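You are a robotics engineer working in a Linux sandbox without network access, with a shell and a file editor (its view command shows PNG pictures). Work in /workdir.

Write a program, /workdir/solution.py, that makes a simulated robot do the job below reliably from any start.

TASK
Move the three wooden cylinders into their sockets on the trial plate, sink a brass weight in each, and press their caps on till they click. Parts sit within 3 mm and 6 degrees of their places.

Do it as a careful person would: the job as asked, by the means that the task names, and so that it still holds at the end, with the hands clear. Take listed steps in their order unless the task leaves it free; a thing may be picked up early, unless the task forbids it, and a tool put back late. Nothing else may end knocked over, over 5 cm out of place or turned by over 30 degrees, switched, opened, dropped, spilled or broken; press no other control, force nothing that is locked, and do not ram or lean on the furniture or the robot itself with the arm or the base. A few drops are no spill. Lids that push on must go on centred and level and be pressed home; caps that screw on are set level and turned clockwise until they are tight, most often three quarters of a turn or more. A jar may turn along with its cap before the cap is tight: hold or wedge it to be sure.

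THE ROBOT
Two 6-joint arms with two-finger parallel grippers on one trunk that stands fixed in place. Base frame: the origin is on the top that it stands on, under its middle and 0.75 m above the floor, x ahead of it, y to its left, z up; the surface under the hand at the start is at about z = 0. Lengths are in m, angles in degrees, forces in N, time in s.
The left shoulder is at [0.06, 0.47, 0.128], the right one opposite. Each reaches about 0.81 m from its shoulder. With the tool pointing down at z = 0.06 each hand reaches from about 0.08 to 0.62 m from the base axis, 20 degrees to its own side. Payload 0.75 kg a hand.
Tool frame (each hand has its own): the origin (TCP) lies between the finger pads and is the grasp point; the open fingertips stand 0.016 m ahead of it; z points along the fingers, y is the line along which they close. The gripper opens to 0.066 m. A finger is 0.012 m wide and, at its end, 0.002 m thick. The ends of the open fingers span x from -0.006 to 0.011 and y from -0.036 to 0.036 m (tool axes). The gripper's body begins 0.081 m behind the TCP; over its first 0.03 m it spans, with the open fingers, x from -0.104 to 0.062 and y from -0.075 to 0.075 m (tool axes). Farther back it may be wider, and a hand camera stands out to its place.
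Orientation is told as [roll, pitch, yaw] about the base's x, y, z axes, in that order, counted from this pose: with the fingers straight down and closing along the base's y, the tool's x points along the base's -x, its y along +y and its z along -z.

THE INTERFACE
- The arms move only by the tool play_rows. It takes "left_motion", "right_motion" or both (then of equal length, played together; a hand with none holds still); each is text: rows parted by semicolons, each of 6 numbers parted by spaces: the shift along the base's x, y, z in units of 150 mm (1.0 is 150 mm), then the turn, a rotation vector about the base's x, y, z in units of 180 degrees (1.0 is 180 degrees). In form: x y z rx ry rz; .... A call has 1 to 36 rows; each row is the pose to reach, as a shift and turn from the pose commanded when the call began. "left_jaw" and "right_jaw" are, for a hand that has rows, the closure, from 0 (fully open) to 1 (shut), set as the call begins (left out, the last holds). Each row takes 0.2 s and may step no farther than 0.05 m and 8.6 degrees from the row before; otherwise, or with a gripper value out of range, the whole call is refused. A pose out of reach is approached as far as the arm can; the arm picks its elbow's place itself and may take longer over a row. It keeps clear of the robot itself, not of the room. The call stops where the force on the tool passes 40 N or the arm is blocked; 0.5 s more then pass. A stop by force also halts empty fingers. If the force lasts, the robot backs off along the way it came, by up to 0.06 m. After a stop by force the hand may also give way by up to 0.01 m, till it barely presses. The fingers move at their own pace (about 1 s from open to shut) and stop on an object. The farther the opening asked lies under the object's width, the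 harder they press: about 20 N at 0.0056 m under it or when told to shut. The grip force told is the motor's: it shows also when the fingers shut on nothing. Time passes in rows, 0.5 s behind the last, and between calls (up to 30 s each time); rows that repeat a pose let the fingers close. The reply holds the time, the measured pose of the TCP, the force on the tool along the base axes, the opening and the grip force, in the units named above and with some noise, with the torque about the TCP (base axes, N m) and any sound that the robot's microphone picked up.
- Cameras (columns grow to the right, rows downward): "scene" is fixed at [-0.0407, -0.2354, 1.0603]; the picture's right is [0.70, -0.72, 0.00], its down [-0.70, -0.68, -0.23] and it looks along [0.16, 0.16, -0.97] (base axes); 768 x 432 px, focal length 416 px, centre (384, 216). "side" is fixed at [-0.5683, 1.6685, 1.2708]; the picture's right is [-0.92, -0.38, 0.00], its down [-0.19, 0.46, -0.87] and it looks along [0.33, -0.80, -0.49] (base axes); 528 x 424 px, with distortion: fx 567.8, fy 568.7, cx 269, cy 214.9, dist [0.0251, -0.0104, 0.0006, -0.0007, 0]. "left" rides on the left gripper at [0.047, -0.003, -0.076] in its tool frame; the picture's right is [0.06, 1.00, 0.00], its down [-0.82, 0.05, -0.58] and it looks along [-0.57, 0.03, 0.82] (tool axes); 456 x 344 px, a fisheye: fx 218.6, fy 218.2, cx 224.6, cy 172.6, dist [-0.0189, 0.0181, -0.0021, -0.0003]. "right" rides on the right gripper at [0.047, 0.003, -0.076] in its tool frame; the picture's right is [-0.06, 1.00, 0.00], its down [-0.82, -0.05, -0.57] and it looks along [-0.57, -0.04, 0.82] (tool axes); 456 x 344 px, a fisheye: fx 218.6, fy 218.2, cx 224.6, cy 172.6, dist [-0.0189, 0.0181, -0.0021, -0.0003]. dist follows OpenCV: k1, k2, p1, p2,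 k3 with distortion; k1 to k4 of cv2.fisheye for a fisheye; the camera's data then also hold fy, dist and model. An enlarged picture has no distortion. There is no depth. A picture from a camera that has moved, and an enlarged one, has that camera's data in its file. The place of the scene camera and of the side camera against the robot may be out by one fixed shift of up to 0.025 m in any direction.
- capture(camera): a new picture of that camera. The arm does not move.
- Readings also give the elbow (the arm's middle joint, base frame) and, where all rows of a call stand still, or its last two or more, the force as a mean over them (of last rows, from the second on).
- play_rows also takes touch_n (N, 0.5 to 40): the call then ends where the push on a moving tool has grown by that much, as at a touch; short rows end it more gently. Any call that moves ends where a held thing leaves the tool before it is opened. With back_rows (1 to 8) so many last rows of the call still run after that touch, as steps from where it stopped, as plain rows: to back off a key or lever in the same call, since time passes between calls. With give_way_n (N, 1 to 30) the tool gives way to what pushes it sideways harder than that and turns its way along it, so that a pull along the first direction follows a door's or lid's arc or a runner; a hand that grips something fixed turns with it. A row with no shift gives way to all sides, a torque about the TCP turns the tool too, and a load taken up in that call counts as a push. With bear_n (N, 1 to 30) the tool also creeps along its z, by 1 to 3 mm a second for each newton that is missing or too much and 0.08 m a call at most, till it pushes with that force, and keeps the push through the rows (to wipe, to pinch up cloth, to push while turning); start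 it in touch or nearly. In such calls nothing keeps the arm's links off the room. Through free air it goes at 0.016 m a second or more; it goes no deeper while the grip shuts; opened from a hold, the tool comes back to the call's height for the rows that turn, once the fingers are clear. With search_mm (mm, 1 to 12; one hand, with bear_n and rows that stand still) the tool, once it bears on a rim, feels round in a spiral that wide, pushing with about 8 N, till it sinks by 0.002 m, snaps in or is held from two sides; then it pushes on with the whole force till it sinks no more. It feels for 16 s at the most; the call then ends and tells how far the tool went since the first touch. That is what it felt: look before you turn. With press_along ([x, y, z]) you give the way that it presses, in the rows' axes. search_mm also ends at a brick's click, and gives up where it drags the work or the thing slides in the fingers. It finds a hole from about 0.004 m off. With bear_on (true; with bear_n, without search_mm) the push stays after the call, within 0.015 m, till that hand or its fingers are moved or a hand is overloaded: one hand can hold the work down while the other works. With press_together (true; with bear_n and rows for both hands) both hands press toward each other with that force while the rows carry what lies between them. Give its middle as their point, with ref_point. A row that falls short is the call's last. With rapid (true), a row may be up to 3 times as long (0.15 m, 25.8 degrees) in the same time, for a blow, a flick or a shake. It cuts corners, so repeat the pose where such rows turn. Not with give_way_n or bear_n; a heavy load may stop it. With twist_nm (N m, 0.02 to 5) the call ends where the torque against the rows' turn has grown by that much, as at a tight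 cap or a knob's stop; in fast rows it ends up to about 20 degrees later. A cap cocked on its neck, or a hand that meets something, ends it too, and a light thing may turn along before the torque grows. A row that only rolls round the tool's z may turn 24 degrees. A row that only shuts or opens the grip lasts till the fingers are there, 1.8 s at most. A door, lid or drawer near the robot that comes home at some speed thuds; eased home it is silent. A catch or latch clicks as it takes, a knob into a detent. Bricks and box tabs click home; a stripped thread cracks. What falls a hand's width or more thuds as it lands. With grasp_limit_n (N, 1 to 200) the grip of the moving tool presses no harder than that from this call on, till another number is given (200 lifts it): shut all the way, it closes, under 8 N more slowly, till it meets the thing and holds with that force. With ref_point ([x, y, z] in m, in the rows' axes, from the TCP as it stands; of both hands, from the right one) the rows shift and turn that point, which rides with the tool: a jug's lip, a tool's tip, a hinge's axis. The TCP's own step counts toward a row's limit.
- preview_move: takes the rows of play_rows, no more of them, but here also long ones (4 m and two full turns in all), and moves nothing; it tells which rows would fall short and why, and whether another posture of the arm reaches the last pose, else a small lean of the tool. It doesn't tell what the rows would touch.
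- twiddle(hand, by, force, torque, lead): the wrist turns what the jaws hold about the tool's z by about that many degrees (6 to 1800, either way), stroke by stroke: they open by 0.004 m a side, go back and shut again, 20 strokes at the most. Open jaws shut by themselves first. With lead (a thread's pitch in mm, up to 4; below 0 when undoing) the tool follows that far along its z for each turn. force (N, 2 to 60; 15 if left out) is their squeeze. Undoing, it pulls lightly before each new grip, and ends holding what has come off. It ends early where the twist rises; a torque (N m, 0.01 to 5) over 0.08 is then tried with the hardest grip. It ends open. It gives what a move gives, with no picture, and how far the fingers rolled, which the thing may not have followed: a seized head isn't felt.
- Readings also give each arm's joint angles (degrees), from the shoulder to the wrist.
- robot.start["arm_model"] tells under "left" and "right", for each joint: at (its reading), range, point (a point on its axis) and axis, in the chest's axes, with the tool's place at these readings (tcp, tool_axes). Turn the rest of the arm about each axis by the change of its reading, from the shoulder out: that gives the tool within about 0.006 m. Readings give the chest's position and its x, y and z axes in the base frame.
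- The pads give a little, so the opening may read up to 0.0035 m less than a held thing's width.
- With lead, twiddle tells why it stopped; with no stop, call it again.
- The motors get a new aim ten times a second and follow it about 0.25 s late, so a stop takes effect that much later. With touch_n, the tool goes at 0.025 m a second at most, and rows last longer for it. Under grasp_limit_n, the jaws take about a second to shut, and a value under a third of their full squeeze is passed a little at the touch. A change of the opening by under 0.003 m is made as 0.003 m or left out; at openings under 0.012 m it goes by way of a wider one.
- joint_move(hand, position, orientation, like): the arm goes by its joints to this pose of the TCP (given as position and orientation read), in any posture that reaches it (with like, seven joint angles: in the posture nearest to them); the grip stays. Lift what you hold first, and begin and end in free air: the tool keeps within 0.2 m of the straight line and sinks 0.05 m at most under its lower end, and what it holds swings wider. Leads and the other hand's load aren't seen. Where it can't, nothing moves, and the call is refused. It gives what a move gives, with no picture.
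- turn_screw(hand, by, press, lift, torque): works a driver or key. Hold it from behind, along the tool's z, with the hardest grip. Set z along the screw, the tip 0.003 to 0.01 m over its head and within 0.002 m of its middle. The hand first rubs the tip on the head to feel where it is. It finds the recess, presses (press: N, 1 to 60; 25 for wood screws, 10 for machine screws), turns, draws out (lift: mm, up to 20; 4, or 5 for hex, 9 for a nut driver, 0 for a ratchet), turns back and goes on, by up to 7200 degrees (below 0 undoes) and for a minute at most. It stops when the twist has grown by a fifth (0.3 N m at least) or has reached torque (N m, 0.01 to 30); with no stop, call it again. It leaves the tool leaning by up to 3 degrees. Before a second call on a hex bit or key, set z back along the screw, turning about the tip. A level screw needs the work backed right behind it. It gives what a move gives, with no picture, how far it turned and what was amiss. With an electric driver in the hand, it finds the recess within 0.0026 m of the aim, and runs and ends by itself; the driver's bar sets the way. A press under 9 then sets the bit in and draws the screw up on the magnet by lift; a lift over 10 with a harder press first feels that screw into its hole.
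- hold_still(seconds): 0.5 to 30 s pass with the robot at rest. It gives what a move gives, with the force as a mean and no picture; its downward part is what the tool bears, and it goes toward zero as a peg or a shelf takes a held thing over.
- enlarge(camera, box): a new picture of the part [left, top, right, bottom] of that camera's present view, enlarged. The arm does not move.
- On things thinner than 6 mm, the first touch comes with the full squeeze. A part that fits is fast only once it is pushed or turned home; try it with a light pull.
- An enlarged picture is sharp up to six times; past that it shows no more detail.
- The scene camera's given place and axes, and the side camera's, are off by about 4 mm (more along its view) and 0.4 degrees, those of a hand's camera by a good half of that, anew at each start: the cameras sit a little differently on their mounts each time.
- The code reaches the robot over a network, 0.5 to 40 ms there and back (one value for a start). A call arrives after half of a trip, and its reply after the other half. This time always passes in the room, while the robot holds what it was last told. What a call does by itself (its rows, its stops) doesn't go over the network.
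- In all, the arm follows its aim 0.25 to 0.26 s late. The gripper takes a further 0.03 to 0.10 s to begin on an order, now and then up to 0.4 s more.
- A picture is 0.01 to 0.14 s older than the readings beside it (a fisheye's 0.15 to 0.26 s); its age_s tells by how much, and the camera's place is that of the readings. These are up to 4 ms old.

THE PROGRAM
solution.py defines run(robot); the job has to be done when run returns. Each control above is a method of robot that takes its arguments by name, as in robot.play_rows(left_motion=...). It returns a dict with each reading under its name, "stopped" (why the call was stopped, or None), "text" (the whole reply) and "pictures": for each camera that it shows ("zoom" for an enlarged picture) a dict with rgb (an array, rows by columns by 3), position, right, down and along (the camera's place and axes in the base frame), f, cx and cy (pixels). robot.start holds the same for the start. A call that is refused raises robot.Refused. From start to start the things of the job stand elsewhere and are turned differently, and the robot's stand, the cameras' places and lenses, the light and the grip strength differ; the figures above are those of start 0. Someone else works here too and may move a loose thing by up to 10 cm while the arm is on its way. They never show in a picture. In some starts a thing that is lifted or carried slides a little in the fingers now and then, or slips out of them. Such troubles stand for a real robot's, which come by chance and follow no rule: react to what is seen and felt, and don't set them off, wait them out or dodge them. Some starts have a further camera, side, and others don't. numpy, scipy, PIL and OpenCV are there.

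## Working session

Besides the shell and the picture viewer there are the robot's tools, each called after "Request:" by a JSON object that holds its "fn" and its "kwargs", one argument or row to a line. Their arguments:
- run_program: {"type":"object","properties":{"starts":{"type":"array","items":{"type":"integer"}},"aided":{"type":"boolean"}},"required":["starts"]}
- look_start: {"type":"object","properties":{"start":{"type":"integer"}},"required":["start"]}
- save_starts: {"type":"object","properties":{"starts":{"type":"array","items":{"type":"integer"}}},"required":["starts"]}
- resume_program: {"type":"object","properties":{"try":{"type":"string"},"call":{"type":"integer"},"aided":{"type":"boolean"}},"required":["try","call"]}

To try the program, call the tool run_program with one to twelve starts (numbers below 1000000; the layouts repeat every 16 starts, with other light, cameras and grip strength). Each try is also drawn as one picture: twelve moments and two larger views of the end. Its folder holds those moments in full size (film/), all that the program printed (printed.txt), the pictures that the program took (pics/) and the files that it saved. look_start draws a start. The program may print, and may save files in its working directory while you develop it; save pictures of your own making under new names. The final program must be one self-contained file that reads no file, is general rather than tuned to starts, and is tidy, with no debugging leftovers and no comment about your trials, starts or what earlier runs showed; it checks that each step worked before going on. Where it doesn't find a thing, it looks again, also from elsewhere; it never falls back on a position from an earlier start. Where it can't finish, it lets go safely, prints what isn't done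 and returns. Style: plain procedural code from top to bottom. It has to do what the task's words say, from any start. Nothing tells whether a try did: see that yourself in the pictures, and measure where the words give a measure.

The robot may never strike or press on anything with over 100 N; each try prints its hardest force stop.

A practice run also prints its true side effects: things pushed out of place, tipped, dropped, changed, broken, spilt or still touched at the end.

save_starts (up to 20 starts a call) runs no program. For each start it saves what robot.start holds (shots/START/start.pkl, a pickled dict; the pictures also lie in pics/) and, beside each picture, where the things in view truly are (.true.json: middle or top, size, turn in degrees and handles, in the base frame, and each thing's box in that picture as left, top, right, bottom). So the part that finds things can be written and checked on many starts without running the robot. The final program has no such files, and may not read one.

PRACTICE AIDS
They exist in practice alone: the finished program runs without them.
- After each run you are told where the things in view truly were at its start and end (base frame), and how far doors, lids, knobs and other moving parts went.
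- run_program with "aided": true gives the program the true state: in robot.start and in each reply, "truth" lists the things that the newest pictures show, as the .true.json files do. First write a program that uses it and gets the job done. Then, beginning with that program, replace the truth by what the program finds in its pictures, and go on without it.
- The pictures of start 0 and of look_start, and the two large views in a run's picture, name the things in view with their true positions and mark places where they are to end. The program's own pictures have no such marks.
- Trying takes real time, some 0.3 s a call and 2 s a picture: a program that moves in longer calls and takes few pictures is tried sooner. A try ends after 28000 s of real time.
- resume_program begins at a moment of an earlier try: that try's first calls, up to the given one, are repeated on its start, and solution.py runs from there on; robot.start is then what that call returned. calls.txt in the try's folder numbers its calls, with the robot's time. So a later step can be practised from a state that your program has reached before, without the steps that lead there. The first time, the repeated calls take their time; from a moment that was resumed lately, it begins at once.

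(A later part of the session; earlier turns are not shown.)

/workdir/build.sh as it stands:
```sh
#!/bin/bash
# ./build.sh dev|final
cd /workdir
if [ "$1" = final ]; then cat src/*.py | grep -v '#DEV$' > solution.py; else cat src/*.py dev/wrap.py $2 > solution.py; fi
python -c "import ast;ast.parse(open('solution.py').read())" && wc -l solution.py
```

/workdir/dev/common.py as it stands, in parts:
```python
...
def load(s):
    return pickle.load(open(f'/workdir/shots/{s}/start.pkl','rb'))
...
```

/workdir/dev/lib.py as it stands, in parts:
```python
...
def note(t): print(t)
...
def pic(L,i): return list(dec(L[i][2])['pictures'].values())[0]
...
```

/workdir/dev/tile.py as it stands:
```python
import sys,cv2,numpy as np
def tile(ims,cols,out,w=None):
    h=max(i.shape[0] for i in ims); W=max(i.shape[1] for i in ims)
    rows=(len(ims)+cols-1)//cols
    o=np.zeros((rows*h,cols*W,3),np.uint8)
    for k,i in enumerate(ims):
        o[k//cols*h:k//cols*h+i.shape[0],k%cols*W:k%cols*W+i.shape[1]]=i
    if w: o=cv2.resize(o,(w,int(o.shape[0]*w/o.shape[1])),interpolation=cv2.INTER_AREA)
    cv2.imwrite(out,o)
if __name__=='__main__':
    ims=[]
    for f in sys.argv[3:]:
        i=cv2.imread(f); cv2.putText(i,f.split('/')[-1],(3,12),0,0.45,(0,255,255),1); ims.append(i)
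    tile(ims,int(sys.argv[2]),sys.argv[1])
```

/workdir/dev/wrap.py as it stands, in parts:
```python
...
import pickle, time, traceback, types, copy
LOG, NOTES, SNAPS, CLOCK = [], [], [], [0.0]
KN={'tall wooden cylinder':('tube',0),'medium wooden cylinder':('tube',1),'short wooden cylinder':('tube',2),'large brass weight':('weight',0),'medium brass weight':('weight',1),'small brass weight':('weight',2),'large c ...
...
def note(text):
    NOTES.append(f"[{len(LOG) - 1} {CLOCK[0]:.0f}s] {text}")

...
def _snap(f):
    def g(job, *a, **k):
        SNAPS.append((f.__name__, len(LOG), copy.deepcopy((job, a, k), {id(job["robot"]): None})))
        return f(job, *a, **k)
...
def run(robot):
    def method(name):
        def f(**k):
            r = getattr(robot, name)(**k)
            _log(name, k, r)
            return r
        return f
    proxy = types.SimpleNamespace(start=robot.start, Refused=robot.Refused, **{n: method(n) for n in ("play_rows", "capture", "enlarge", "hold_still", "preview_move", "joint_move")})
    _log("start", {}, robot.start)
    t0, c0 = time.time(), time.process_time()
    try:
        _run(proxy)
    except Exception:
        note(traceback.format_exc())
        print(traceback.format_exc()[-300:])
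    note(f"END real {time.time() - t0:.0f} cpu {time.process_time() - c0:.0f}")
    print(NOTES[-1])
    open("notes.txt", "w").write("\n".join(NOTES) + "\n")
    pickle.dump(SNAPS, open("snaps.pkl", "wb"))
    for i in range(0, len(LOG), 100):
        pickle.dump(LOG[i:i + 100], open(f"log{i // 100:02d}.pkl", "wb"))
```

Request:
{"fn": "run_program", "kwargs": {
  "starts": [200,201,202,203,204,205,206,207]
}}

```text
start 200: the program ran to its end; ended at 583 s after 569 calls; force stops 0; side effects: none; picture: runs/018_start200/film.png
truly, at the start (base frame, m): tall wooden cylinder middle [0.378, -0.023, 0.09], turned -143.0 degrees; large brass weight middle [0.457, 0.315, 0.026], turned -101.0 degrees; medium wooden cylinder middle [0.302, 0.305, 0.075], turned 93.0 degrees; medium brass weight middle [0.389, -0.198, 0.026], turned -79.0 degrees; short wooden cylinder middle [0.166, 0.315, 0.06], turned 20.0 degrees; small brass weight middle [0.332, -0.199, 0.026], turned -155.0 degrees; large cylinder cap middle [0.285, -0.373, 0.016], turned -150.0 degrees; medium cylinder cap middle [0.174, 0.14, 0.016], turned -82.0 degrees; small cylinder cap middle [0.092, -0.296, 0.016], turned -173.0 degrees; leaflet middle [0.556, 0.011, 0.133], turned -90.0 degrees
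truly, at the end (base frame, m): tall wooden cylinder middle [0.265, 0.124, 0.098], turned -94.0 degrees; large brass weight middle [0.266, 0.124, 0.176], turned -139.0 degrees; medium wooden cylinder middle [0.265, 0.03, 0.083], turned 62.0 degrees; medium brass weight middle [0.266, 0.029, 0.146], turned -52.0 degrees; short wooden cylinder middle [0.265, -0.064, 0.068], turned -21.0 degrees; small brass weight middle [0.265, -0.064, 0.116], turned -117.0 degrees; large cylinder cap middle [0.265, 0.124, 0.19], turned -71.0 degrees; medium cylinder cap middle [0.265, 0.03, 0.16], turned -74.0 degrees; small cylinder cap middle [0.265, -0.064, 0.13], turned 53.0 degrees; notebook middle [0.555, 0.53, 0.007], turned -84.0 degrees
All three cylinders are in their sockets, weighted and capped.

start 201: the program ran to its end; ended at 632 s after 612 calls; force stops 0; side effects: none; picture: runs/018_start201/film.png
truly, at the start (base frame, m): tall wooden cylinder middle [0.272, -0.377, 0.09], turned -37.0 degrees; large brass weight middle [0.212, 0.158, 0.026], turned 54.0 degrees; medium wooden cylinder middle [0.288, 0.228, 0.075], turned 63.0 degrees; medium brass weight middle [0.293, -0.489, 0.026], turned 29.0 degrees; short wooden cylinder middle [0.342, 0.354, 0.06], turned 67.0 degrees; small brass weight middle [0.31, -0.217, 0.026], turned -40.0 degrees; large cylinder cap middle [0.407, -0.149, 0.016], turned 158.0 degrees; medium cylinder cap middle [0.205, 0.356, 0.016], turned -19.0 degrees; small cylinder cap middle [0.279, -0.276, 0.016], turned -49.0 degrees; leaflet middle [0.566, -0.116, 0.133], turned -86.0 degrees
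truly, at the end (base frame, m): tall wooden cylinder middle [0.315, 0.075, 0.098], turned 41.0 degrees; large brass weight middle [0.315, 0.074, 0.176], turned 81.0 degrees; medium wooden cylinder middle [0.316, -0.02, 0.083], turned 48.0 degrees; medium brass weight middle [0.316, -0.02, 0.146], turned 92.0 degrees; short wooden cylinder middle [0.315, -0.114, 0.068], turned -18.0 degrees; small brass weight middle [0.316, -0.114, 0.116], turned -31.0 degrees; large cylinder cap middle [0.315, 0.075, 0.19], turned -23.0 degrees; medium cylinder cap middle [0.316, -0.02, 0.16], turned 74.0 degrees; small cylinder cap middle [0.315, -0.114, 0.13], turned -37.0 degrees
All three cylinders are in their sockets, weighted and capped.

start 202: the program ran to its end; ended at 570 s after 564 calls; force stops 0; side effects: none; picture: runs/018_start202/film.png
truly, at the start (base frame, m): tall wooden cylinder middle [0.397, -0.129, 0.09], turned 130.0 degrees; large brass weight middle [0.302, 0.407, 0.026], turned -125.0 degrees; medium wooden cylinder middle [0.364, 0.158, 0.075], turned 133.0 degrees; medium brass weight middle [0.122, -0.268, 0.026], turned -111.0 degrees; short wooden cylinder middle [0.206, 0.232, 0.06], turned 132.0 degrees; small brass weight middle [0.309, -0.208, 0.026], turned -17.0 degrees; large cylinder cap middle [0.146, -0.341, 0.016], turned 71.0 degrees; medium cylinder cap middle [0.148, 0.147, 0.016], turned 65.0 degrees; small cylinder cap middle [0.325, -0.294, 0.016], turned -56.0 degrees; leaflet middle [0.554, -0.021, 0.133], turned -88.0 degrees
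truly, at the end (base frame, m): tall wooden cylinder middle [0.264, 0.125, 0.098], turned -163.0 degrees; large brass weight middle [0.265, 0.125, 0.176], turned -169.0 degrees; medium wooden cylinder middle [0.265, 0.029, 0.083], turned 113.0 degrees; medium brass weight middle [0.265, 0.029, 0.146], turned 12.0 degrees; short wooden cylinder middle [0.265, -0.064, 0.068], turned 134.0 degrees; small brass weight middle [0.265, -0.064, 0.116], turned 3.0 degrees; large cylinder cap middle [0.264, 0.125, 0.19], turned 127.0 degrees; medium cylinder cap middle [0.265, 0.029, 0.16], turned 64.0 degrees; small cylinder cap middle [0.265, -0.064, 0.13], turned -28.0 degrees; notebook middle [0.555, 0.53, 0.007], turned -84.0 degrees
All three cylinders are in their sockets, weighted and capped.

start 203: the program ran to its end; ended at 552 s after 539 calls; force stops 0; side effects: none; picture: runs/018_start203/film.png
truly, at the start (base frame, m): tall wooden cylinder middle [0.175, -0.183, 0.09], turned -30.0 degrees; large brass weight middle [0.23, 0.141, 0.026], turned 137.0 degrees; medium wooden cylinder middle [0.315, 0.13, 0.075], turned -14.0 degrees; medium brass weight middle [0.265, -0.233, 0.026], turned 125.0 degrees; short wooden cylinder middle [0.278, 0.205, 0.06], turned 155.0 degrees; small brass weight middle [0.405, -0.449, 0.026], turned -21.0 degrees; large cylinder cap middle [0.239, -0.311, 0.016], turned -64.0 degrees; medium cylinder cap middle [0.108, -0.011, 0.016], turned 143.0 degrees; small cylinder cap middle [0.355, -0.33, 0.016], turned 91.0 degrees; leaflet middle [0.52, -0.112, 0.133], turned -90.0 degrees
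truly, at the end (base frame, m): tall wooden cylinder middle [0.266, 0.025, 0.098], turned -34.0 degrees; large brass weight middle [0.266, 0.025, 0.176], turned 94.0 degrees; medium wooden cylinder middle [0.265, -0.069, 0.083], turned -71.0 degrees; medium brass weight middle [0.265, -0.07, 0.146], turned 119.0 degrees; short wooden cylinder middle [0.265, -0.165, 0.068], turned 110.0 degrees; small brass weight middle [0.266, -0.165, 0.116], turned 28.0 degrees; large cylinder cap middle [0.266, 0.025, 0.19], turned -29.0 degrees; medium cylinder cap middle [0.265, -0.069, 0.16], turned 62.0 degrees; small cylinder cap middle [0.265, -0.165, 0.13], turned 120.0 degrees; notebook middle [0.555, 0.43, 0.007], turned -84.0 degrees
Trouble: stopped in row 6 (right hand): the held thing left the tool; the commanded pose is now the measured one
All three cylinders are in their sockets, weighted and capped.

start 204: the program ran to its end; ended at 564 s after 559 calls; force stops 0; side effects: none; picture: runs/018_start204/film.png
truly, at the start (base frame, m): tall wooden cylinder middle [0.226, -0.105, 0.09], turned 111.0 degrees; large brass weight middle [0.435, 0.08, 0.026], turned 58.0 degrees; medium wooden cylinder middle [0.21, 0.187, 0.075], turned 59.0 degrees; medium brass weight middle [0.418, -0.118, 0.026], turned 65.0 degrees; short wooden cylinder middle [0.196, 0.006, 0.06], turned 68.0 degrees; small brass weight middle [0.405, -0.258, 0.026], turned 144.0 degrees; large cylinder cap middle [0.061, -0.171, 0.016], turned -91.0 degrees; medium cylinder cap middle [0.361, 0.255, 0.016], turned -50.0 degrees; small cylinder cap middle [0.421, -0.046, 0.016], turned 41.0 degrees; leaflet middle [0.614, -0.045, 0.133], turned -91.0 degrees
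truly, at the end (base frame, m): tall wooden cylinder middle [0.315, 0.075, 0.098], turned 149.0 degrees; large brass weight middle [0.315, 0.074, 0.176], turned 118.0 degrees; medium wooden cylinder middle [0.315, -0.02, 0.083], turned 59.0 degrees; medium brass weight middle [0.315, -0.021, 0.146], turned 10.0 degrees; short wooden cylinder middle [0.315, -0.114, 0.068], turned -142.0 degrees; small brass weight middle [0.315, -0.113, 0.116], turned 163.0 degrees; large cylinder cap middle [0.315, 0.075, 0.19], turned -47.0 degrees; medium cylinder cap middle [0.315, -0.02, 0.16], turned -105.0 degrees; small cylinder cap middle [0.315, -0.114, 0.13], turned 76.0 degrees
All three cylinders are in their sockets, weighted and capped.

start 205: the program ran to its end; ended at 615 s after 621 calls; force stops 0; side effects: none; picture: runs/018_start205/film.png
truly, at the start (base frame, m): tall wooden cylinder middle [0.353, -0.322, 0.09], turned 124.0 degrees; large brass weight middle [0.515, 0.272, 0.026], turned -108.0 degrees; medium wooden cylinder middle [0.183, 0.11, 0.075], turned -141.0 degrees; medium brass weight middle [0.201, -0.479, 0.026], turned -122.0 degrees; short wooden cylinder middle [0.312, 0.229, 0.06], turned 87.0 degrees; small brass weight middle [0.347, -0.398, 0.026], turned 70.0 degrees; large cylinder cap middle [0.383, -0.205, 0.016], turned -33.0 degrees; medium cylinder cap middle [0.202, -0.081, 0.016], turned -20.0 degrees; small cylinder cap middle [0.12, -0.136, 0.016], turned -159.0 degrees; leaflet middle [0.606, -0.044, 0.133], turned -91.0 degrees; sticky notes middle [0.645, -0.52, 0.005], turned -102.0 degrees
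truly, at the end (base frame, m): tall wooden cylinder middle [0.315, 0.075, 0.098], turned -159.0 degrees; large brass weight middle [0.316, 0.075, 0.176], turned -140.0 degrees; medium wooden cylinder middle [0.315, -0.019, 0.083], turned -134.0 degrees; medium brass weight middle [0.316, -0.02, 0.146], turned 2.0 degrees; short wooden cylinder middle [0.315, -0.114, 0.068], turned 27.0 degrees; small brass weight middle [0.315, -0.114, 0.116], turned 111.0 degrees; large cylinder cap middle [0.315, 0.075, 0.19], turned -10.0 degrees; medium cylinder cap middle [0.315, -0.019, 0.16], turned -151.0 degrees; small cylinder cap middle [0.315, -0.114, 0.13], turned 175.0 degrees
All three cylinders are in their sockets, weighted and capped.

start 206: the program ran to its end; ended at 583 s after 571 calls; force stops 0; side effects: none; picture: runs/018_start206/film.png
truly, at the start (base frame, m): tall wooden cylinder middle [0.082, -0.287, 0.09], turned -32.0 degrees; large brass weight middle [0.089, 0.168, 0.026], turned 0.0 degrees; medium wooden cylinder middle [0.241, 0.194, 0.075], turned -80.0 degrees; medium brass weight middle [0.248, -0.221, 0.026], turned -42.0 degrees; short wooden cylinder middle [0.119, 0.228, 0.06], turned -45.0 degrees; small brass weight middle [0.427, -0.322, 0.026], turned -145.0 degrees; large cylinder cap middle [0.195, -0.409, 0.016], turned 133.0 degrees; medium cylinder cap middle [0.328, 0.092, 0.016], turned -58.0 degrees; small cylinder cap middle [0.339, -0.092, 0.016], turned 89.0 degrees; leaflet middle [0.493, 0.052, 0.133], turned -88.0 degrees; sticky notes middle [0.545, -0.52, 0.005], turned -102.0 degrees
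truly, at the end (base frame, m): tall wooden cylinder middle [0.215, 0.074, 0.098], turned -14.0 degrees; large brass weight middle [0.215, 0.074, 0.176], turned 14.0 degrees; medium wooden cylinder middle [0.216, -0.02, 0.083], turned -94.0 degrees; medium brass weight middle [0.216, -0.021, 0.146], turned -24.0 degrees; short wooden cylinder middle [0.215, -0.114, 0.068], turned 20.0 degrees; small brass weight middle [0.215, -0.113, 0.116], turned -101.0 degrees; large cylinder cap middle [0.215, 0.074, 0.19], turned 88.0 degrees; medium cylinder cap middle [0.216, -0.02, 0.16], turned -6.0 degrees; small cylinder cap middle [0.215, -0.114, 0.13], turned 102.0 degrees; notebook middle [0.505, 0.48, 0.007], turned -84.0 degrees; sticky notes middle [0.545, -0.52, 0.005], turned -102.0 degrees; oil can middle [0.545, 0.721, 0.093], turned -75.0 degrees
All three cylinders are in their sockets, weighted and capped.

start 207: the program ran to its end; ended at 519 s after 524 calls; force stops 0; side effects: none; picture: runs/018_start207/film.png
truly, at the start (base frame, m): tall wooden cylinder middle [0.191, -0.326, 0.09], turned -75.0 degrees; large brass weight middle [0.24, 0.026, 0.026], turned 24.0 degrees; medium wooden cylinder middle [0.2, -0.091, 0.075], turned -47.0 degrees; medium brass weight middle [0.227, -0.444, 0.026], turned -161.0 degrees; short wooden cylinder middle [0.169, 0.264, 0.06], turned 102.0 degrees; small brass weight middle [0.28, -0.296, 0.026], turned 148.0 degrees; large cylinder cap middle [0.162, -0.238, 0.016], turned 174.0 degrees; medium cylinder cap middle [0.079, 0.249, 0.016], turned -120.0 degrees; small cylinder cap middle [0.083, -0.259, 0.016], turned -51.0 degrees; notebook middle [0.405, 0.48, 0.007], turned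 -84.0 degrees; oil can middle [0.445, 0.72, 0.093], turned -75.0 degrees; sticky notes middle [0.445, -0.52, 0.005], turned -102.0 degrees
truly, at the end (base frame, m): tall wooden cylinder middle [0.116, 0.076, 0.098], turned -116.0 degrees; large brass weight middle [0.115, 0.075, 0.176], turned 10.0 degrees; medium wooden cylinder middle [0.115, -0.021, 0.083], turned -35.0 degrees; short wooden cylinder middle [0.115, -0.114, 0.068], turned 5.0 degrees; small brass weight middle [0.116, -0.114, 0.116], turned 158.0 degrees; large cylinder cap middle [0.116, 0.076, 0.19], turned -129.0 degrees; medium cylinder cap middle [0.115, -0.021, 0.16], turned -117.0 degrees; small cylinder cap middle [0.115, -0.114, 0.13], turned -124.0 degrees; notebook middle [0.405, 0.48, 0.007], turned -84.0 degrees; sticky notes middle [0.445, -0.52, 0.005], turned -102.0 degrees; oil can middle [0.445, 0.72, 0.093], turned -75.0 degrees
Trouble: stopped in row 7 (right hand): the held thing left the tool; the commanded pose is now the measured one
All three cylinders are in their sockets, weighted and capped.
```

View /workdir/runs/018_start207/film.png

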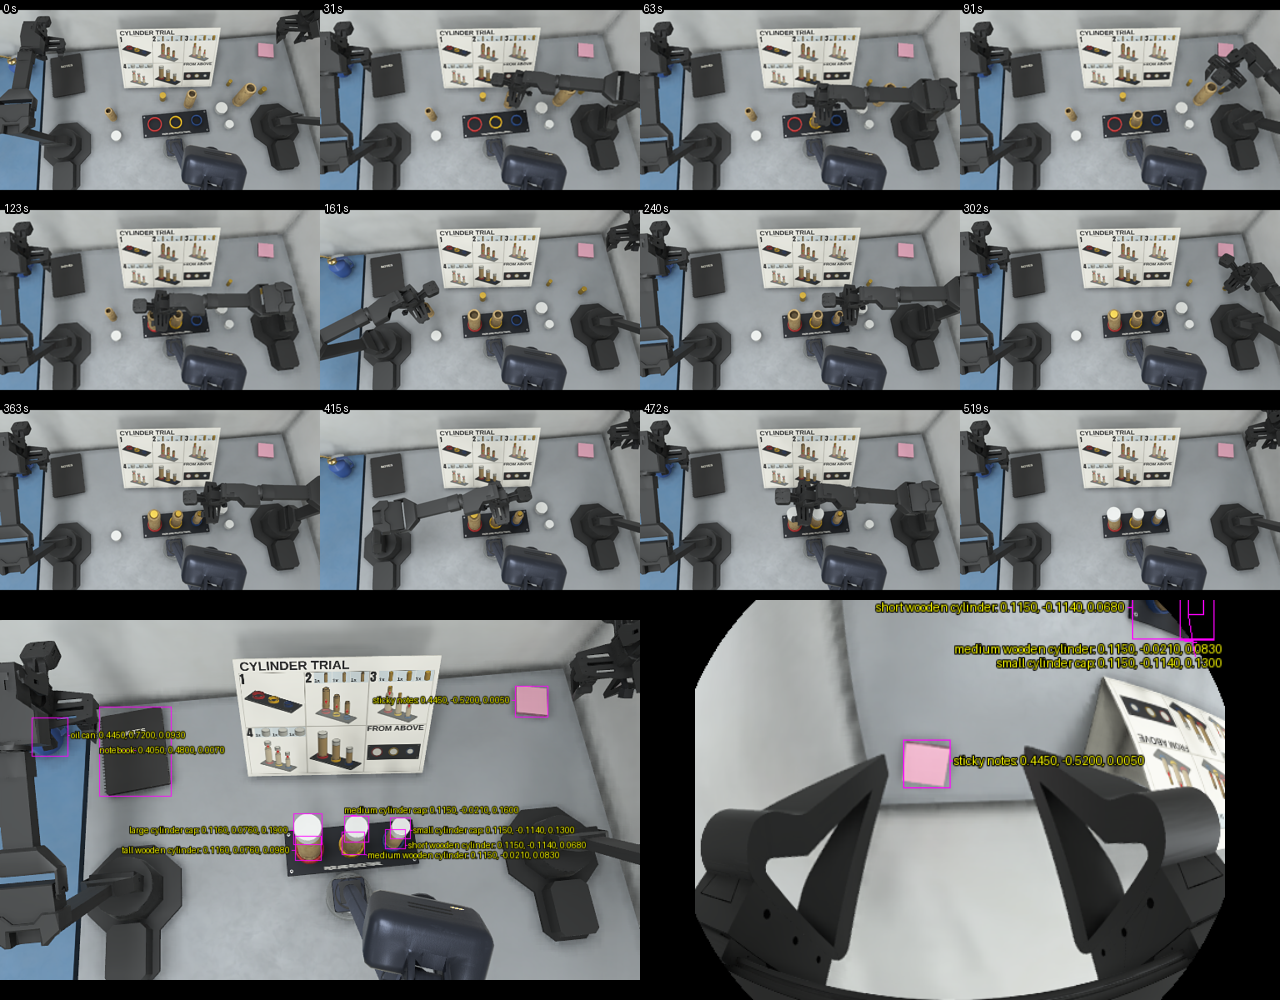

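```bash
cd /workdir && cp solution.py /tmp/solution_018.py && ls runs/018_start207 runs/017_start111 && tail -30 runs/017_start111/calls.txt | cut -c1-220; grep -n -i "force" runs/017_start111/calls.txt | cut -c1-300; cat runs/017_start111/printed.txt
```

```text
runs/017_start111:
calls.txt
film
film.png
pics
printed.txt
solution.py

runs/018_start207:
calls.txt
film
film.png
pics
printed.txt
solution.py
615 766.6 s enlarge
616 767.1 s enlarge
617 768.1 s enlarge
618 777.6 s enlarge
619 778.2 s enlarge
620 778.7 s enlarge
621 779.3 s enlarge
622 780.1 s enlarge
623 781.0 s enlarge
624 786.4 s play_rows
625 786.8 s capture
626 787.5 s enlarge
627 788.2 s enlarge
628 788.9 s enlarge
629 789.6 s enlarge
630 790.2 s enlarge
631 790.6 s enlarge
632 799.0 s enlarge
633 799.6 s enlarge
634 800.1 s enlarge
635 800.9 s enlarge
636 801.6 s enlarge
637 802.5 s enlarge
638 803.8 s capture
639 804.6 s enlarge
640 805.2 s enlarge
641 805.9 s enlarge
642 806.6 s enlarge
643 807.4 s enlarge
644 807.8 s enlarge
Trouble: test drop
Trouble: test drop
Trouble: stopped in row 3 (right hand): the force on the tool passed its limit at 42 N (the readings are from after the stop); the commanded pose is now the measured one
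Trouble: the medium cap is not where it was
Trouble: test drop
```

```bash
cd /workdir/dev && cat common.py t28.py relook.py show.py tr.py calls.py; cat ../n.sh
```

```text
import pickle, json, glob, numpy as np, cv2
def load(s):
    return pickle.load(open(f'/workdir/shots/{s}/start.pkl','rb'))
def truth(s):
    T={}
    for f in glob.glob(f'/workdir/shots/{s}/pics/*.true.json'):
        for t in json.load(open(f))['things']: T[t['name']]=t
    return T
# t28.py run idx... : rerun identify on logged zooms
from lib import *
import lib,re
L,S=runlog(sys.argv[1]);N={int(m[1]):m for m in (re.match(r'\[(\d+) .*\] spot (\w+) \[(.*?)\] (\w+)',l) for l in open(f'/workdir/runs/{sys.argv[1]}/notes.txt')) if m};ims=[]
for i in map(int,sys.argv[2:]):
    job,a,k=[s for s in S if s[0] in('spot_parts','identify') and s[1]<=i][-1][2];view,camera=a[:2];job['robot']=fake(L,i);kind=N[i][2]
    sizes=[s for s in range(3) if (kind,s) in job['lost'] or not find_part(job,kind,s)] or [0,1,2]
    p=identify(job,view,camera,kind,sizes,np.array([*map(float,N[i][3].split()),0]))
    z=make_view(pic(L,i),view['grey']); ims.append(draw(z,camera,[p],1,0.003/np.linalg.norm(camera[:3,3]-middle_of(p)),.0015) if p else pic(L,i)['rgb'][:,:,::-1])
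tile(ims,2,'/workdir/tmp/o.png',1200)
# relook.py run idx... : rerun look() offline
from lib import *
import lib
L,S=runlog(sys.argv[1]);ims=[]
for i in map(int,sys.argv[2:]):
    job,a,k=[s for s in S if s[0]=='look' and s[1]<=i][-1][2];job['robot']=fake(L,[s for s in S if s[0]=='look' and s[1]<=i][-1][1])
    look(job,*a,**k);v,c,t=lib.LAST
    ims+=[draw(x,c,t,1.4) for x in v[-1:]]
tile(ims,2,'/workdir/tmp/o.png')
# show.py run cols idx[r] ...   (r = raw)
from lib import *
L,S=runlog(sys.argv[1]);ims=[]
for a in sys.argv[3:]:
    i=int(a.rstrip('r'))
    if a.endswith('r'): o=pic(L,i)['rgb'][:,:,::-1].copy(); o=cv2.resize(o,None,fx=1.4,fy=1.4,interpolation=cv2.INTER_CUBIC)
    else:
        v,c,t=fitted(L,S,i);o=draw(v[L[i][0]=='enlarge'],c,t,1.4)
    cv2.putText(o,a,(5,20),0,.7,(0,255,255),2);ims.append(o)
tile(ims,int(sys.argv[2]),'/workdir/tmp/o.png',min(1400,640*int(sys.argv[2])))
# tr.py run from to [names] : truth changes over calls
from lib import *
L,S=runlog(sys.argv[1]);last={}
for i,(n,k,r) in enumerate(L):
    for t in r.get('truth',[]):
        if t['name'] in KN:
            key=KN[t['name']];c=np.array(t['centre']);tl=t.get('tilt',0)
            if key in last and int(sys.argv[2])<=i<=int(sys.argv[3]) and (np.linalg.norm(c-last[key][0])>0.0005 or abs(tl-last[key][1])>0.5): print(i,n,key,c*1e3,tl)
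            last[key]=(c,tl)
import sys,pickle,glob,numpy as np
run=sys.argv[1]; a,b=int(sys.argv[2]),int(sys.argv[3])
L=[]
for f in sorted(glob.glob(f'../runs/{run}/log*.pkl')): L+=pickle.load(open(f,'rb'))
for i in range(a,b+1):
    n,k,r=L[i]
    if n!='play_rows': print(i,n); continue
    h='left' if 'left_motion' in k else 'right'
    rows=np.array([[float(x) for x in row.split()] for row in k[h+'_motion'].split(';')])
    print(i,r['time'],h,'rows',len(rows),'last',(rows[-1,:3]*150).round(1),'jaw',k.get(h+'_jaw'),'pos',r[h+'_position'],'F',r[h+'_contact_force'],'open',r[h+'_opening'],'grip',r[h+'_grasp_force'],r['stopped'] and 'STOP')
#!/bin/bash
# n.sh run from to : notes between call numbers, short
awk -v a=$2 -v b=$3 '{if ($0 ~ /^\[/) {n=substr($1,2)+0}} n>=a && n<=b' /workdir/runs/$1/notes.txt | grep -v "stops so far" | sed -E 's/ +/ /g' | cut -c1-${4:-190}
```

View /workdir/runs/017_start111/film.png

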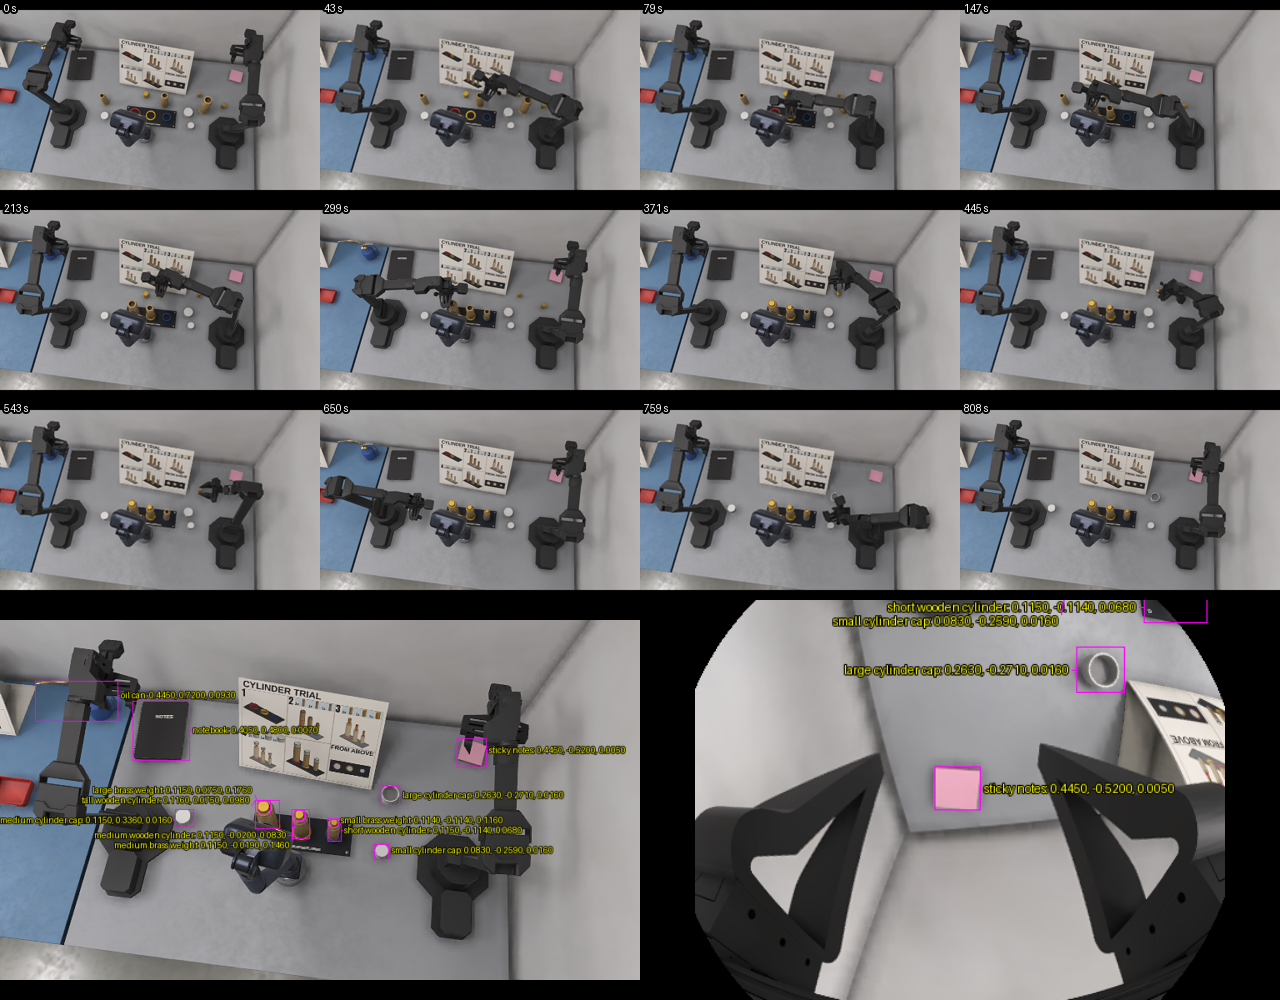

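```bash
cd /workdir/dev && cat lib.py ed.py; ls ../runs/017_start105 ../runs/017_start106; du -sh ../runs
```

```text
import glob,pickle,json,time,sys
for _f in sorted(glob.glob('/workdir/src/*.py')): exec(compile(open(_f).read(),_f,'exec'))
np.set_printoptions(precision=2,suppress=True,linewidth=200)
from common import load,truth
from tile import tile
KN={'tall wooden cylinder':('tube',0),'medium wooden cylinder':('tube',1),'short wooden cylinder':('tube',2),'large brass weight':('weight',0),'medium brass weight':('weight',1),'small brass weight':('weight',2),'large cylinder cap':('cap',0),'medium cylinder cap':('cap',1),'small cylinder cap':('cap',2)}
def true_parts(s):
    T=truth(s); return [make_part(*KN[n],pose([*T[n]['centre'][:2],0])) for n in KN]
def draw(view,camera,things,scale=1,spacing=0.016,reach=0.01):
    o=np.clip(view['image'][:,:,::-1]*150,0,255).astype('u1'); o=cv2.resize(o,None,fx=scale,fy=scale,interpolation=cv2.INTER_CUBIC)
    e=expected_edges(things,range(len(things)),camera[:3,3],spacing); off,q,g=find_edges([view],camera,e,reach)
    uv,ins=pixels(view,camera,e['point'])
    for u,a,b,c in zip(uv[ins],off[ins],q[ins],g[ins]):
        cv2.circle(o,tuple((((u+.5)*scale-.5)*16).astype(int).tolist()),14,(0,255,0) if b>.3 and abs(a)<1.5*c else (255,255,0) if b>.3 else (255,0,255),-1,cv2.LINE_AA,4)
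    return o
def note(t): print(t)
def note_look(job,arm,views,camera,things,reach,tool):
    global LAST; LAST=(views,camera,things)
    g=gap(tool,true_tool(arm)); print(f"   look {reach/DEG:.0f} d {(g[:3]*1e3).round(1)} {(g[3:]/DEG).round(1)} "+" ".join(f"{t['kind'][0]}{t.get('size','')}:{t['support']:.2f}/{t['shown']}" for t in things if t.get('shown',0)>0))
def note_map(job): pass
import types
def runlog(run):
    L=[]
    for f in sorted(glob.glob(f'/workdir/runs/{run}/log[0-9]*.pkl')): L+=pickle.load(open(f,'rb'))
    S=pickle.load(open(f'/workdir/runs/{run}/snaps.pkl','rb'))
    for s in S:
        if s[0] not in('play','fitted'):
            s[2][0].setdefault('disproved',[])
            for a in s[2][0]['arms'].values(): a.setdefault('shift',np.zeros(3))
    return L,S
def dec(r):
    return dict(r,pictures={c:dict(p,rgb=cv2.imdecode(p['rgb'],1)) for c,p in r['pictures'].items()})
def pic(L,i): return list(dec(L[i][2])['pictures'].values())[0]
def fake(L,i):
    st=[i]
    def m(name):
        def f(**k):
            assert L[st[0]][0]==name,(L[st[0]][0],name); st[0]+=1; return dec(L[st[0]-1][2])
        return f
    return types.SimpleNamespace(start=dec(L[0][2]),Refused=KeyError,**{n:m(n) for n in ('play_rows','capture','enlarge','hold_still')})
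def fitted(L,S,i):
    s=[s for s in S if s[0]=='fitted' and s[1]<=i<s[1]+s[2]][-1]
    p=pic(L,s[1]);g=grey_of(p)
    return [make_view(pic(L,s[1]+k),g) for k in range(s[2])],s[3],s[4]
def sub(f,a,b,n=1):
    import glob
    f=glob.glob('/workdir/src/'+f+'*')[0]
    s=open(f).read(); assert s.count(a)>=1,(f,a); assert n==0 or s.count(a)==n,(f,a,s.count(a)); open(f,'w').write(s.replace(a,b))
../runs/017_start105:
calls.txt
film
film.png
log00.pkl
log01.pkl
log02.pkl
log03.pkl
log04.pkl
log05.pkl
log06.pkl
log07.pkl
notes.txt
pics
printed.txt
snaps.pkl
solution.py

../runs/017_start106:
calls.txt
film
film.png
log00.pkl
log01.pkl
log02.pkl
log03.pkl
log04.pkl
log05.pkl
log06.pkl
log07.pkl
notes.txt
pics
printed.txt
snaps.pkl
solution.py
9.7G	../runs
```

```bash
cd /workdir/dev && cp wrap.py wrap_old.py && python - <<'E'
s=open('wrap.py').read()
a=s.index('LOG, NOTES'); b=s.index('KN=')
s=s[:a]+'''import resource
class _Stream:
    def __init__(self, stem): self.stem, self.n = stem, 0
    def __len__(self): return self.n
    def append(self, item):
        with open(f"{self.stem}{self.n // 100:02d}.pks", "ab") as f:
            p = pickle.Pickler(f)
            p = _Pickler(f)
            p.dump(item)
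        self.n += 1
class _Pickler(pickle.Pickler):
    def persistent_id(self, o):
        if isinstance(o, types.SimpleNamespace): return ("robot",)
        if type(o) is dict and "image" in o and "log" in o: return ("view", o["log"], o["grey"], o.get("name"))
LOG, SNAPS, CLOCK = _Stream("log"), _Stream("snap"), [0.0]
'''+s[b:]
s=s.replace('            p = pickle.Pickler(f)\n','')
s=s.replace('''    NOTES.append(f"[{len(LOG) - 1} {CLOCK[0]:.0f}s] {text}")''','''    with open("notes.txt", "a") as f:
        f.write(f"[{len(LOG) - 1} {CLOCK[0]:.0f}s] {text}\\n")

_make_view = make_view
def make_view(picture, grey):
    return dict(_make_view(picture, grey), log=len(LOG) - 1)''')
s=s.replace('copy.deepcopy((job, a, k), {id(job["robot"]): None})','(job, a, k)')
a=s.index('    note(f"END real')
s=s[:a]+'''    end = f"END real {time.time() - t0:.0f} cpu {time.process_time() - c0:.0f} MB {resource.getrusage(resource.RUSAGE_SELF).ru_maxrss // 1024}"
    note(end)
    print(end)
'''
open('wrap.py','w').write(s)
s=open('lib.py').read()
s=s.replace('''def runlog(run):
    L=[]
''','''def _stream(files,L):
    class U(pickle.Unpickler):
        def persistent_load(self,p): return None if p[0]=='robot' else LazyView(L,*p[1:])
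    out=[]
    for f in sorted(glob.glob(files)):
        with open(f,'rb') as h:
            try:
                while True: out.append(U(h).load())
            except (EOFError,pickle.UnpicklingError): pass
    return out
class LazyView(dict):
    def __init__(self,L,i,grey,name): super().__init__(name=name,grey=grey,log=i); self.L=L
    def __missing__(self,k):
        self.update(make_view(pic(self.L,self['log']),self['grey'])); return dict.__getitem__(self,k) if k in self else None
def runlog(run):
    if glob.glob(f'/workdir/runs/{run}/log*.pks'):
        L=_stream(f'/workdir/runs/{run}/log*.pks',None)
        return L,_stream(f'/workdir/runs/{run}/snap*.pks',L)
    L=[]
''')
open('lib.py','w').write(s)
E
cd .. && grep -E "==|TROUBLE|left:|map |plan |END" runs/017_start10[569]/notes.txt | cut -c1-200 | sed 's/runs.017_start//; s/.notes.txt//' | grep -v "left: seated True support .... home True"; rm -rf runs/00[1-9]_*/log*.pkl runs/00[1-9]_*/snaps.pkl; du -sh runs
```

```text
105:[0 0s] plan {('tube', 2): 'tilt', ('weight', 2): 'tilt', ('cap', 1): 'tilt'}
105:[20 21s] map t1[-2.  4.] t0[-3.  3.] t2[-2.  3.] w0[-3.  4.] w2[-3.  3.] w1[-4.  2.] c2[-3.  2.] c0[-3.  3.] c1[-2.  4.] missing []
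105:[21 21s] == medium cylinder left tilt 15 room 30 from [0.286 0.232 0.075] [-0.  0.  1.] relay None
105:[81 83s] == large cylinder right tilt 10 room 30 from [ 0.269 -0.374  0.09 ] [-0.  0.  1.] relay (array([0.14, 0.  , 0.  ]), array([0., 0., 1.]))
105:[118 127s]   left: seated False support 1.00 home False clicked False
105:[119 127s] == large cylinder left tilt 10 room 30 from [ 0.14 -0.    0.09] [-0. -0.  1.] relay None
105:[176 186s] == small cylinder left tilt 10 room 30 from [0.34  0.357 0.06 ] [-0.  0.  1.] relay (array([0.14, 0.  , 0.  ]), array([0., 0., 1.]))
105:[189 203s] == DROP ('tube', 2) tilt at [0.344 0.358 0.171]
105:[191 206s] TROUBLE test drop
105:[195 209s]   left: seated False support 0.05 home False clicked False
105:[199 209s] == small cylinder left tilt 60 room 30 from [0.425 0.404 0.018] [0.9 0.5 0. ] relay (array([ 0.14, -0.17,  0.  ]), array([0., 0., 1.]))
105:[238 256s]   left: seated False support 0.88 home False clicked False
105:[240 256s] == small cylinder right tilt 10 room 30 from [ 0.139 -0.171  0.06 ] [0. 0. 1.] relay None
105:[294 312s] == large weight left tilt 10 room 30 from [0.209 0.162 0.025] [ 0. -0.  1.] relay None
105:[335 354s] == medium weight right tilt 15 room 30 from [ 0.289 -0.487  0.025] [-0. -0.  1.] relay None
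105:[381 480s] == small weight right tilt 10 room 30 from [ 0.307 -0.214  0.026] [ 0. -0.  1.] relay None
105:[394 500s] == DROP ('weight', 2) tilt at [ 0.311 -0.213  0.099]
105:[396 503s] TROUBLE test drop
105:[400 507s]   left: seated False support 0.07 home False clicked False
105:[402 507s] == small weight right tilt -40 room 14 from [ 0.337 -0.237  0.009] [ 0.9 -0.4  0. ] relay (array([ 0.18, -0.03,  0.  ]), array([0., 0., 1.]))
105:[440 558s]   left: seated False support 0.78 home False clicked False
105:[441 558s] == small weight right tilt 10 room 30 from [ 0.179 -0.032  0.025] [0. 0. 1.] relay None
105:[482 636s] == small cap right tilt 10 room 30 from [ 0.276 -0.274  0.016] [-0.  0.  1.] relay None
105:[530 691s] == medium cap left tilt 20 room 25 from [0.203 0.36  0.016] [-0.  0.  1.] relay None
105:[549 724s] == DROP ('cap', 1) tilt at [0.209 0.357 0.079]
105:[551 727s] TROUBLE test drop
105:[555 731s]   left: seated False support 0.29 home False clicked False
105:[557 731s] == medium cap left tilt 20 room 25 from [0.177 0.323 0.016] [0. 0. 1.] relay None
105:[618 810s] == large cap right tilt -0 room 27 from [ 0.404 -0.146  0.016] [-0.  0.  1.] relay (array([ 0.18, -0.03,  0.  ]), array([0., 0., 1.]))
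105:[655 895s]   left: seated False support 0.89 home False clicked False
105:[656 895s] == large cap left tilt 10 room 30 from [ 0.183 -0.027  0.016] [ 0. -0.  1.] relay None
105:[714 1000s] END real 3355 cpu 230
106:[0 0s] plan {('tube', 0): 'tilt', ('weight', 2): 'tilt', ('cap', 1): 'travel'}
106:[20 21s] map t2[ 2. -1.] t0[ 1. -2.] t1[ 2. -2.] w2[ 1. -2.] w0[ 3. -0.] w1[ 1. -1.] c0[ 1. -2.] c2[ 1. -1.] c1[ 1. -1.] missing []
106:[21 21s] == medium cylinder left tilt 10 room 30 from [0.366 0.156 0.075] [ 0. -0.  1.] relay None
106:[79 80s] == large cylinder right tilt 10 room 30 from [ 0.398 -0.131  0.09 ] [-0. -0.  1.] relay (array([0.13, 0.04, 0.  ]), array([0., 0., 1.]))
106:[94 103s] == DROP ('tube', 0) tilt at [ 0.399 -0.13   0.221]
106:[96 105s] TROUBLE test drop
106:[100 109s]   left: seated False support 0.00 home False clicked False
106:[131 109s] == small cylinder left tilt 10 room 30 from [0.208 0.231 0.06 ] [ 0. -0.  1.] relay (array([0.14, 0.  , 0.  ]), array([0., 0., 1.]))
106:[167 178s]   left: seated False support 1.00 home False clicked False
106:[168 178s] == small cylinder right tilt 10 room 30 from [0.139 0.001 0.06 ] [-0.  0.  1.] relay None
106:[222 235s] == large cylinder right tilt -70 room 1 from [ 0.313 -0.246  0.026] [-0.6 -0.8 -0. ] relay (array([ 0.13, -0.04,  0.  ]), array([0., 0., 1.]))
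106:[256 276s]   left: seated False support 0.99 home False clicked False
106:[258 276s] == large cylinder left tilt 10 room 30 from [ 0.132 -0.039  0.09 ] [-0. -0.  1.] relay None
106:[310 331s] == large weight left tilt 10 room 30 from [0.305 0.407 0.026] [ 0. -0.  1.] relay None
106:[350 378s] == medium weight right tilt 20 room 28 from [ 0.123 -0.269  0.026] [ 0. -0.  1.] relay None
106:[401 476s] == small weight right tilt 60 room 21 from [ 0.276 -0.198  0.009] [ 1.  0. -0.] relay (array([ 0.1, -0.1,  0. ]), array([0., 0., 1.]))
106:[415 501s] == DROP ('weight', 2) tilt at [ 0.285 -0.197  0.059]
106:[417 503s] TROUBLE test drop
106:[421 508s]   left: seated False support 0.90 home False clicked False
106:[422 508s] == small weight right tilt 60 room 21 from [ 0.277 -0.195  0.009] [1.  0.1 0. ] relay (array([ 0.1, -0.1,  0. ]), array([0., 0., 1.]))
106:[455 552s]   left: seated False support 0.97 home False clicked False
106:[456 552s] == small weight right tilt 10 room 30 from [ 0.1   -0.103  0.025] [-0.  0.  1.] relay None
106:[495 597s] == medium cap left tilt 10 room 30 from [0.149 0.146 0.016] [-0. -0.  1.] relay None
106:[516 633s] == DROP ('cap', 1) travel at [0.165 0.066 0.194]
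106:[518 635s] TROUBLE test drop
106:[522 639s]   left: seated False support 0.77 home False clicked False
106:[523 639s] == small cap right tilt 10 room 30 from [ 0.409 -0.481  0.016] [-0.  0.  1.] relay None
106:[575 733s] == medium cap right tilt 30 room 28 from [0.167 0.065 0.016] [-0.  0.  1.] relay None
106:[624 791s] == large cap right tilt -20 room 30 from [ 0.147 -0.343  0.016] [-0.  0.  1.] relay (array([ 0.13, -0.14,  0.  ]), array([0., 0., 1.]))
106:[659 866s]   left: seated False support 1.00 home False clicked False
106:[660 866s] == large cap left tilt 20 room 30 from [ 0.13  -0.141  0.016] [-0. -0.  1.] relay None
106:[713 939s] END real 3466 cpu 288
109:[0 0s] plan {('tube', 0): 'tilt', ('weight', 2): 'travel', ('cap', 0): 'travel'}
109:[20 21s] map t1[-4. -0.] t2[-4. -0.] t0[-5. -1.] w1[-4. -0.] w2[-4. -1.] w0[-2. -1.] c0[-4. -1.] c2[-5. -1.] c1[-4. -0.] missing []
109:[21 21s] == medium cylinder left tilt 15 room 30 from [0.179 0.11  0.075] [-0. -0.  1.] relay None
109:[72 74s] == large cylinder right tilt 10 room 30 from [ 0.348 -0.323  0.09 ] [-0. -0.  1.] relay (array([0.14, 0.01, 0.  ]), array([0., 0., 1.]))
109:[88 98s] == DROP ('tube', 0) tilt at [ 0.351 -0.322  0.227]
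109:[90 100s] TROUBLE test drop
109:[94 104s]   left: seated False support 0.98 home False clicked False
109:[95 104s] == large cylinder right tilt 10 room 30 from [ 0.383 -0.327  0.09 ] [-0.  0.  1.] relay (array([0.14, 0.01, 0.  ]), array([0., 0., 1.]))
109:[128 141s]   left: seated False support 0.99 home False clicked False
109:[129 141s] == large cylinder left tilt 10 room 30 from [0.138 0.006 0.09 ] [-0. -0.  1.] relay None
109:[181 196s] == small cylinder left tilt 10 room 30 from [0.308 0.229 0.06 ] [-0. -0.  1.] relay (array([0.13, 0.  , 0.  ]), array([0., 0., 1.]))
109:[221 237s]   left: seated False support 0.98 home False clicked False
109:[222 237s] == small cylinder right tilt 10 room 30 from [0.132 0.    0.06 ] [-0. -0.  1.] relay None
109:[278 293s] == large weight left tilt 10 room 30 from [0.513 0.271 0.026] [0. 0. 1.] relay None
109:[321 337s] == small weight right tilt 10 room 30 from [ 0.343 -0.399  0.026] [ 0. -0.  1.] relay None
109:[338 358s] == DROP ('weight', 2) travel at [ 0.351 -0.221  0.189]
109:[340 360s] TROUBLE test drop
109:[344 364s]   left: seated False support 0.24 home False clicked False
109:[347 364s] == medium weight right tilt -20 room 24 from [ 0.197 -0.479  0.026] [ 0. -0.  1.] relay (array([0.18, 0.02, 0.  ]), array([0., 0., 1.]))
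109:[381 506s]   left: seated False support 0.79 home False clicked False
109:[382 506s] == medium weight right tilt 15 room 30 from [0.181 0.019 0.025] [-0.  0.  1.] relay None
109:[425 557s] == small weight right tilt 60 room 18 from [ 0.352 -0.201  0.009] [-0.5 -0.9  0. ] relay (array([0.1, 0.1, 0. ]), array([0., 0., 1.]))
109:[464 647s]   left: seated False support 0.96 home False clicked False
109:[465 647s] == small weight right tilt 10 room 30 from [0.1   0.1   0.026] [0. 0. 1.] relay None
109:[511 698s] == small cap right tilt 10 room 30 from [ 0.115 -0.137  0.016] [-0. -0.  1.] relay None
109:[562 759s] == medium cap right tilt 10 room 28 from [ 0.198 -0.081  0.016] [-0.  0.  1.] relay None
109:[613 858s] == large cap right tilt 10 room 30 from [ 0.418 -0.191  0.016] [-0.  0.  1.] relay (array([ 0.18, -0.03,  0.  ]), array([0., 0., 1.]))
109:[628 882s] == DROP ('cap', 0) travel at [ 0.204 -0.126  0.125]
109:[630 885s] TROUBLE test drop
109:[634 889s]   left: seated False support 0.87 home False clicked False
109:[635 889s] == large cap left tilt 25 room 30 from [ 0.203 -0.138  0.016] [-0. -0.  1.] relay None
109:[692 995s] END real 3384 cpu 231
9.6G	runs
```

```bash
cd /workdir && ./build.sh dev dev/x_drop.py
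```

```text
1865 solution.py
```

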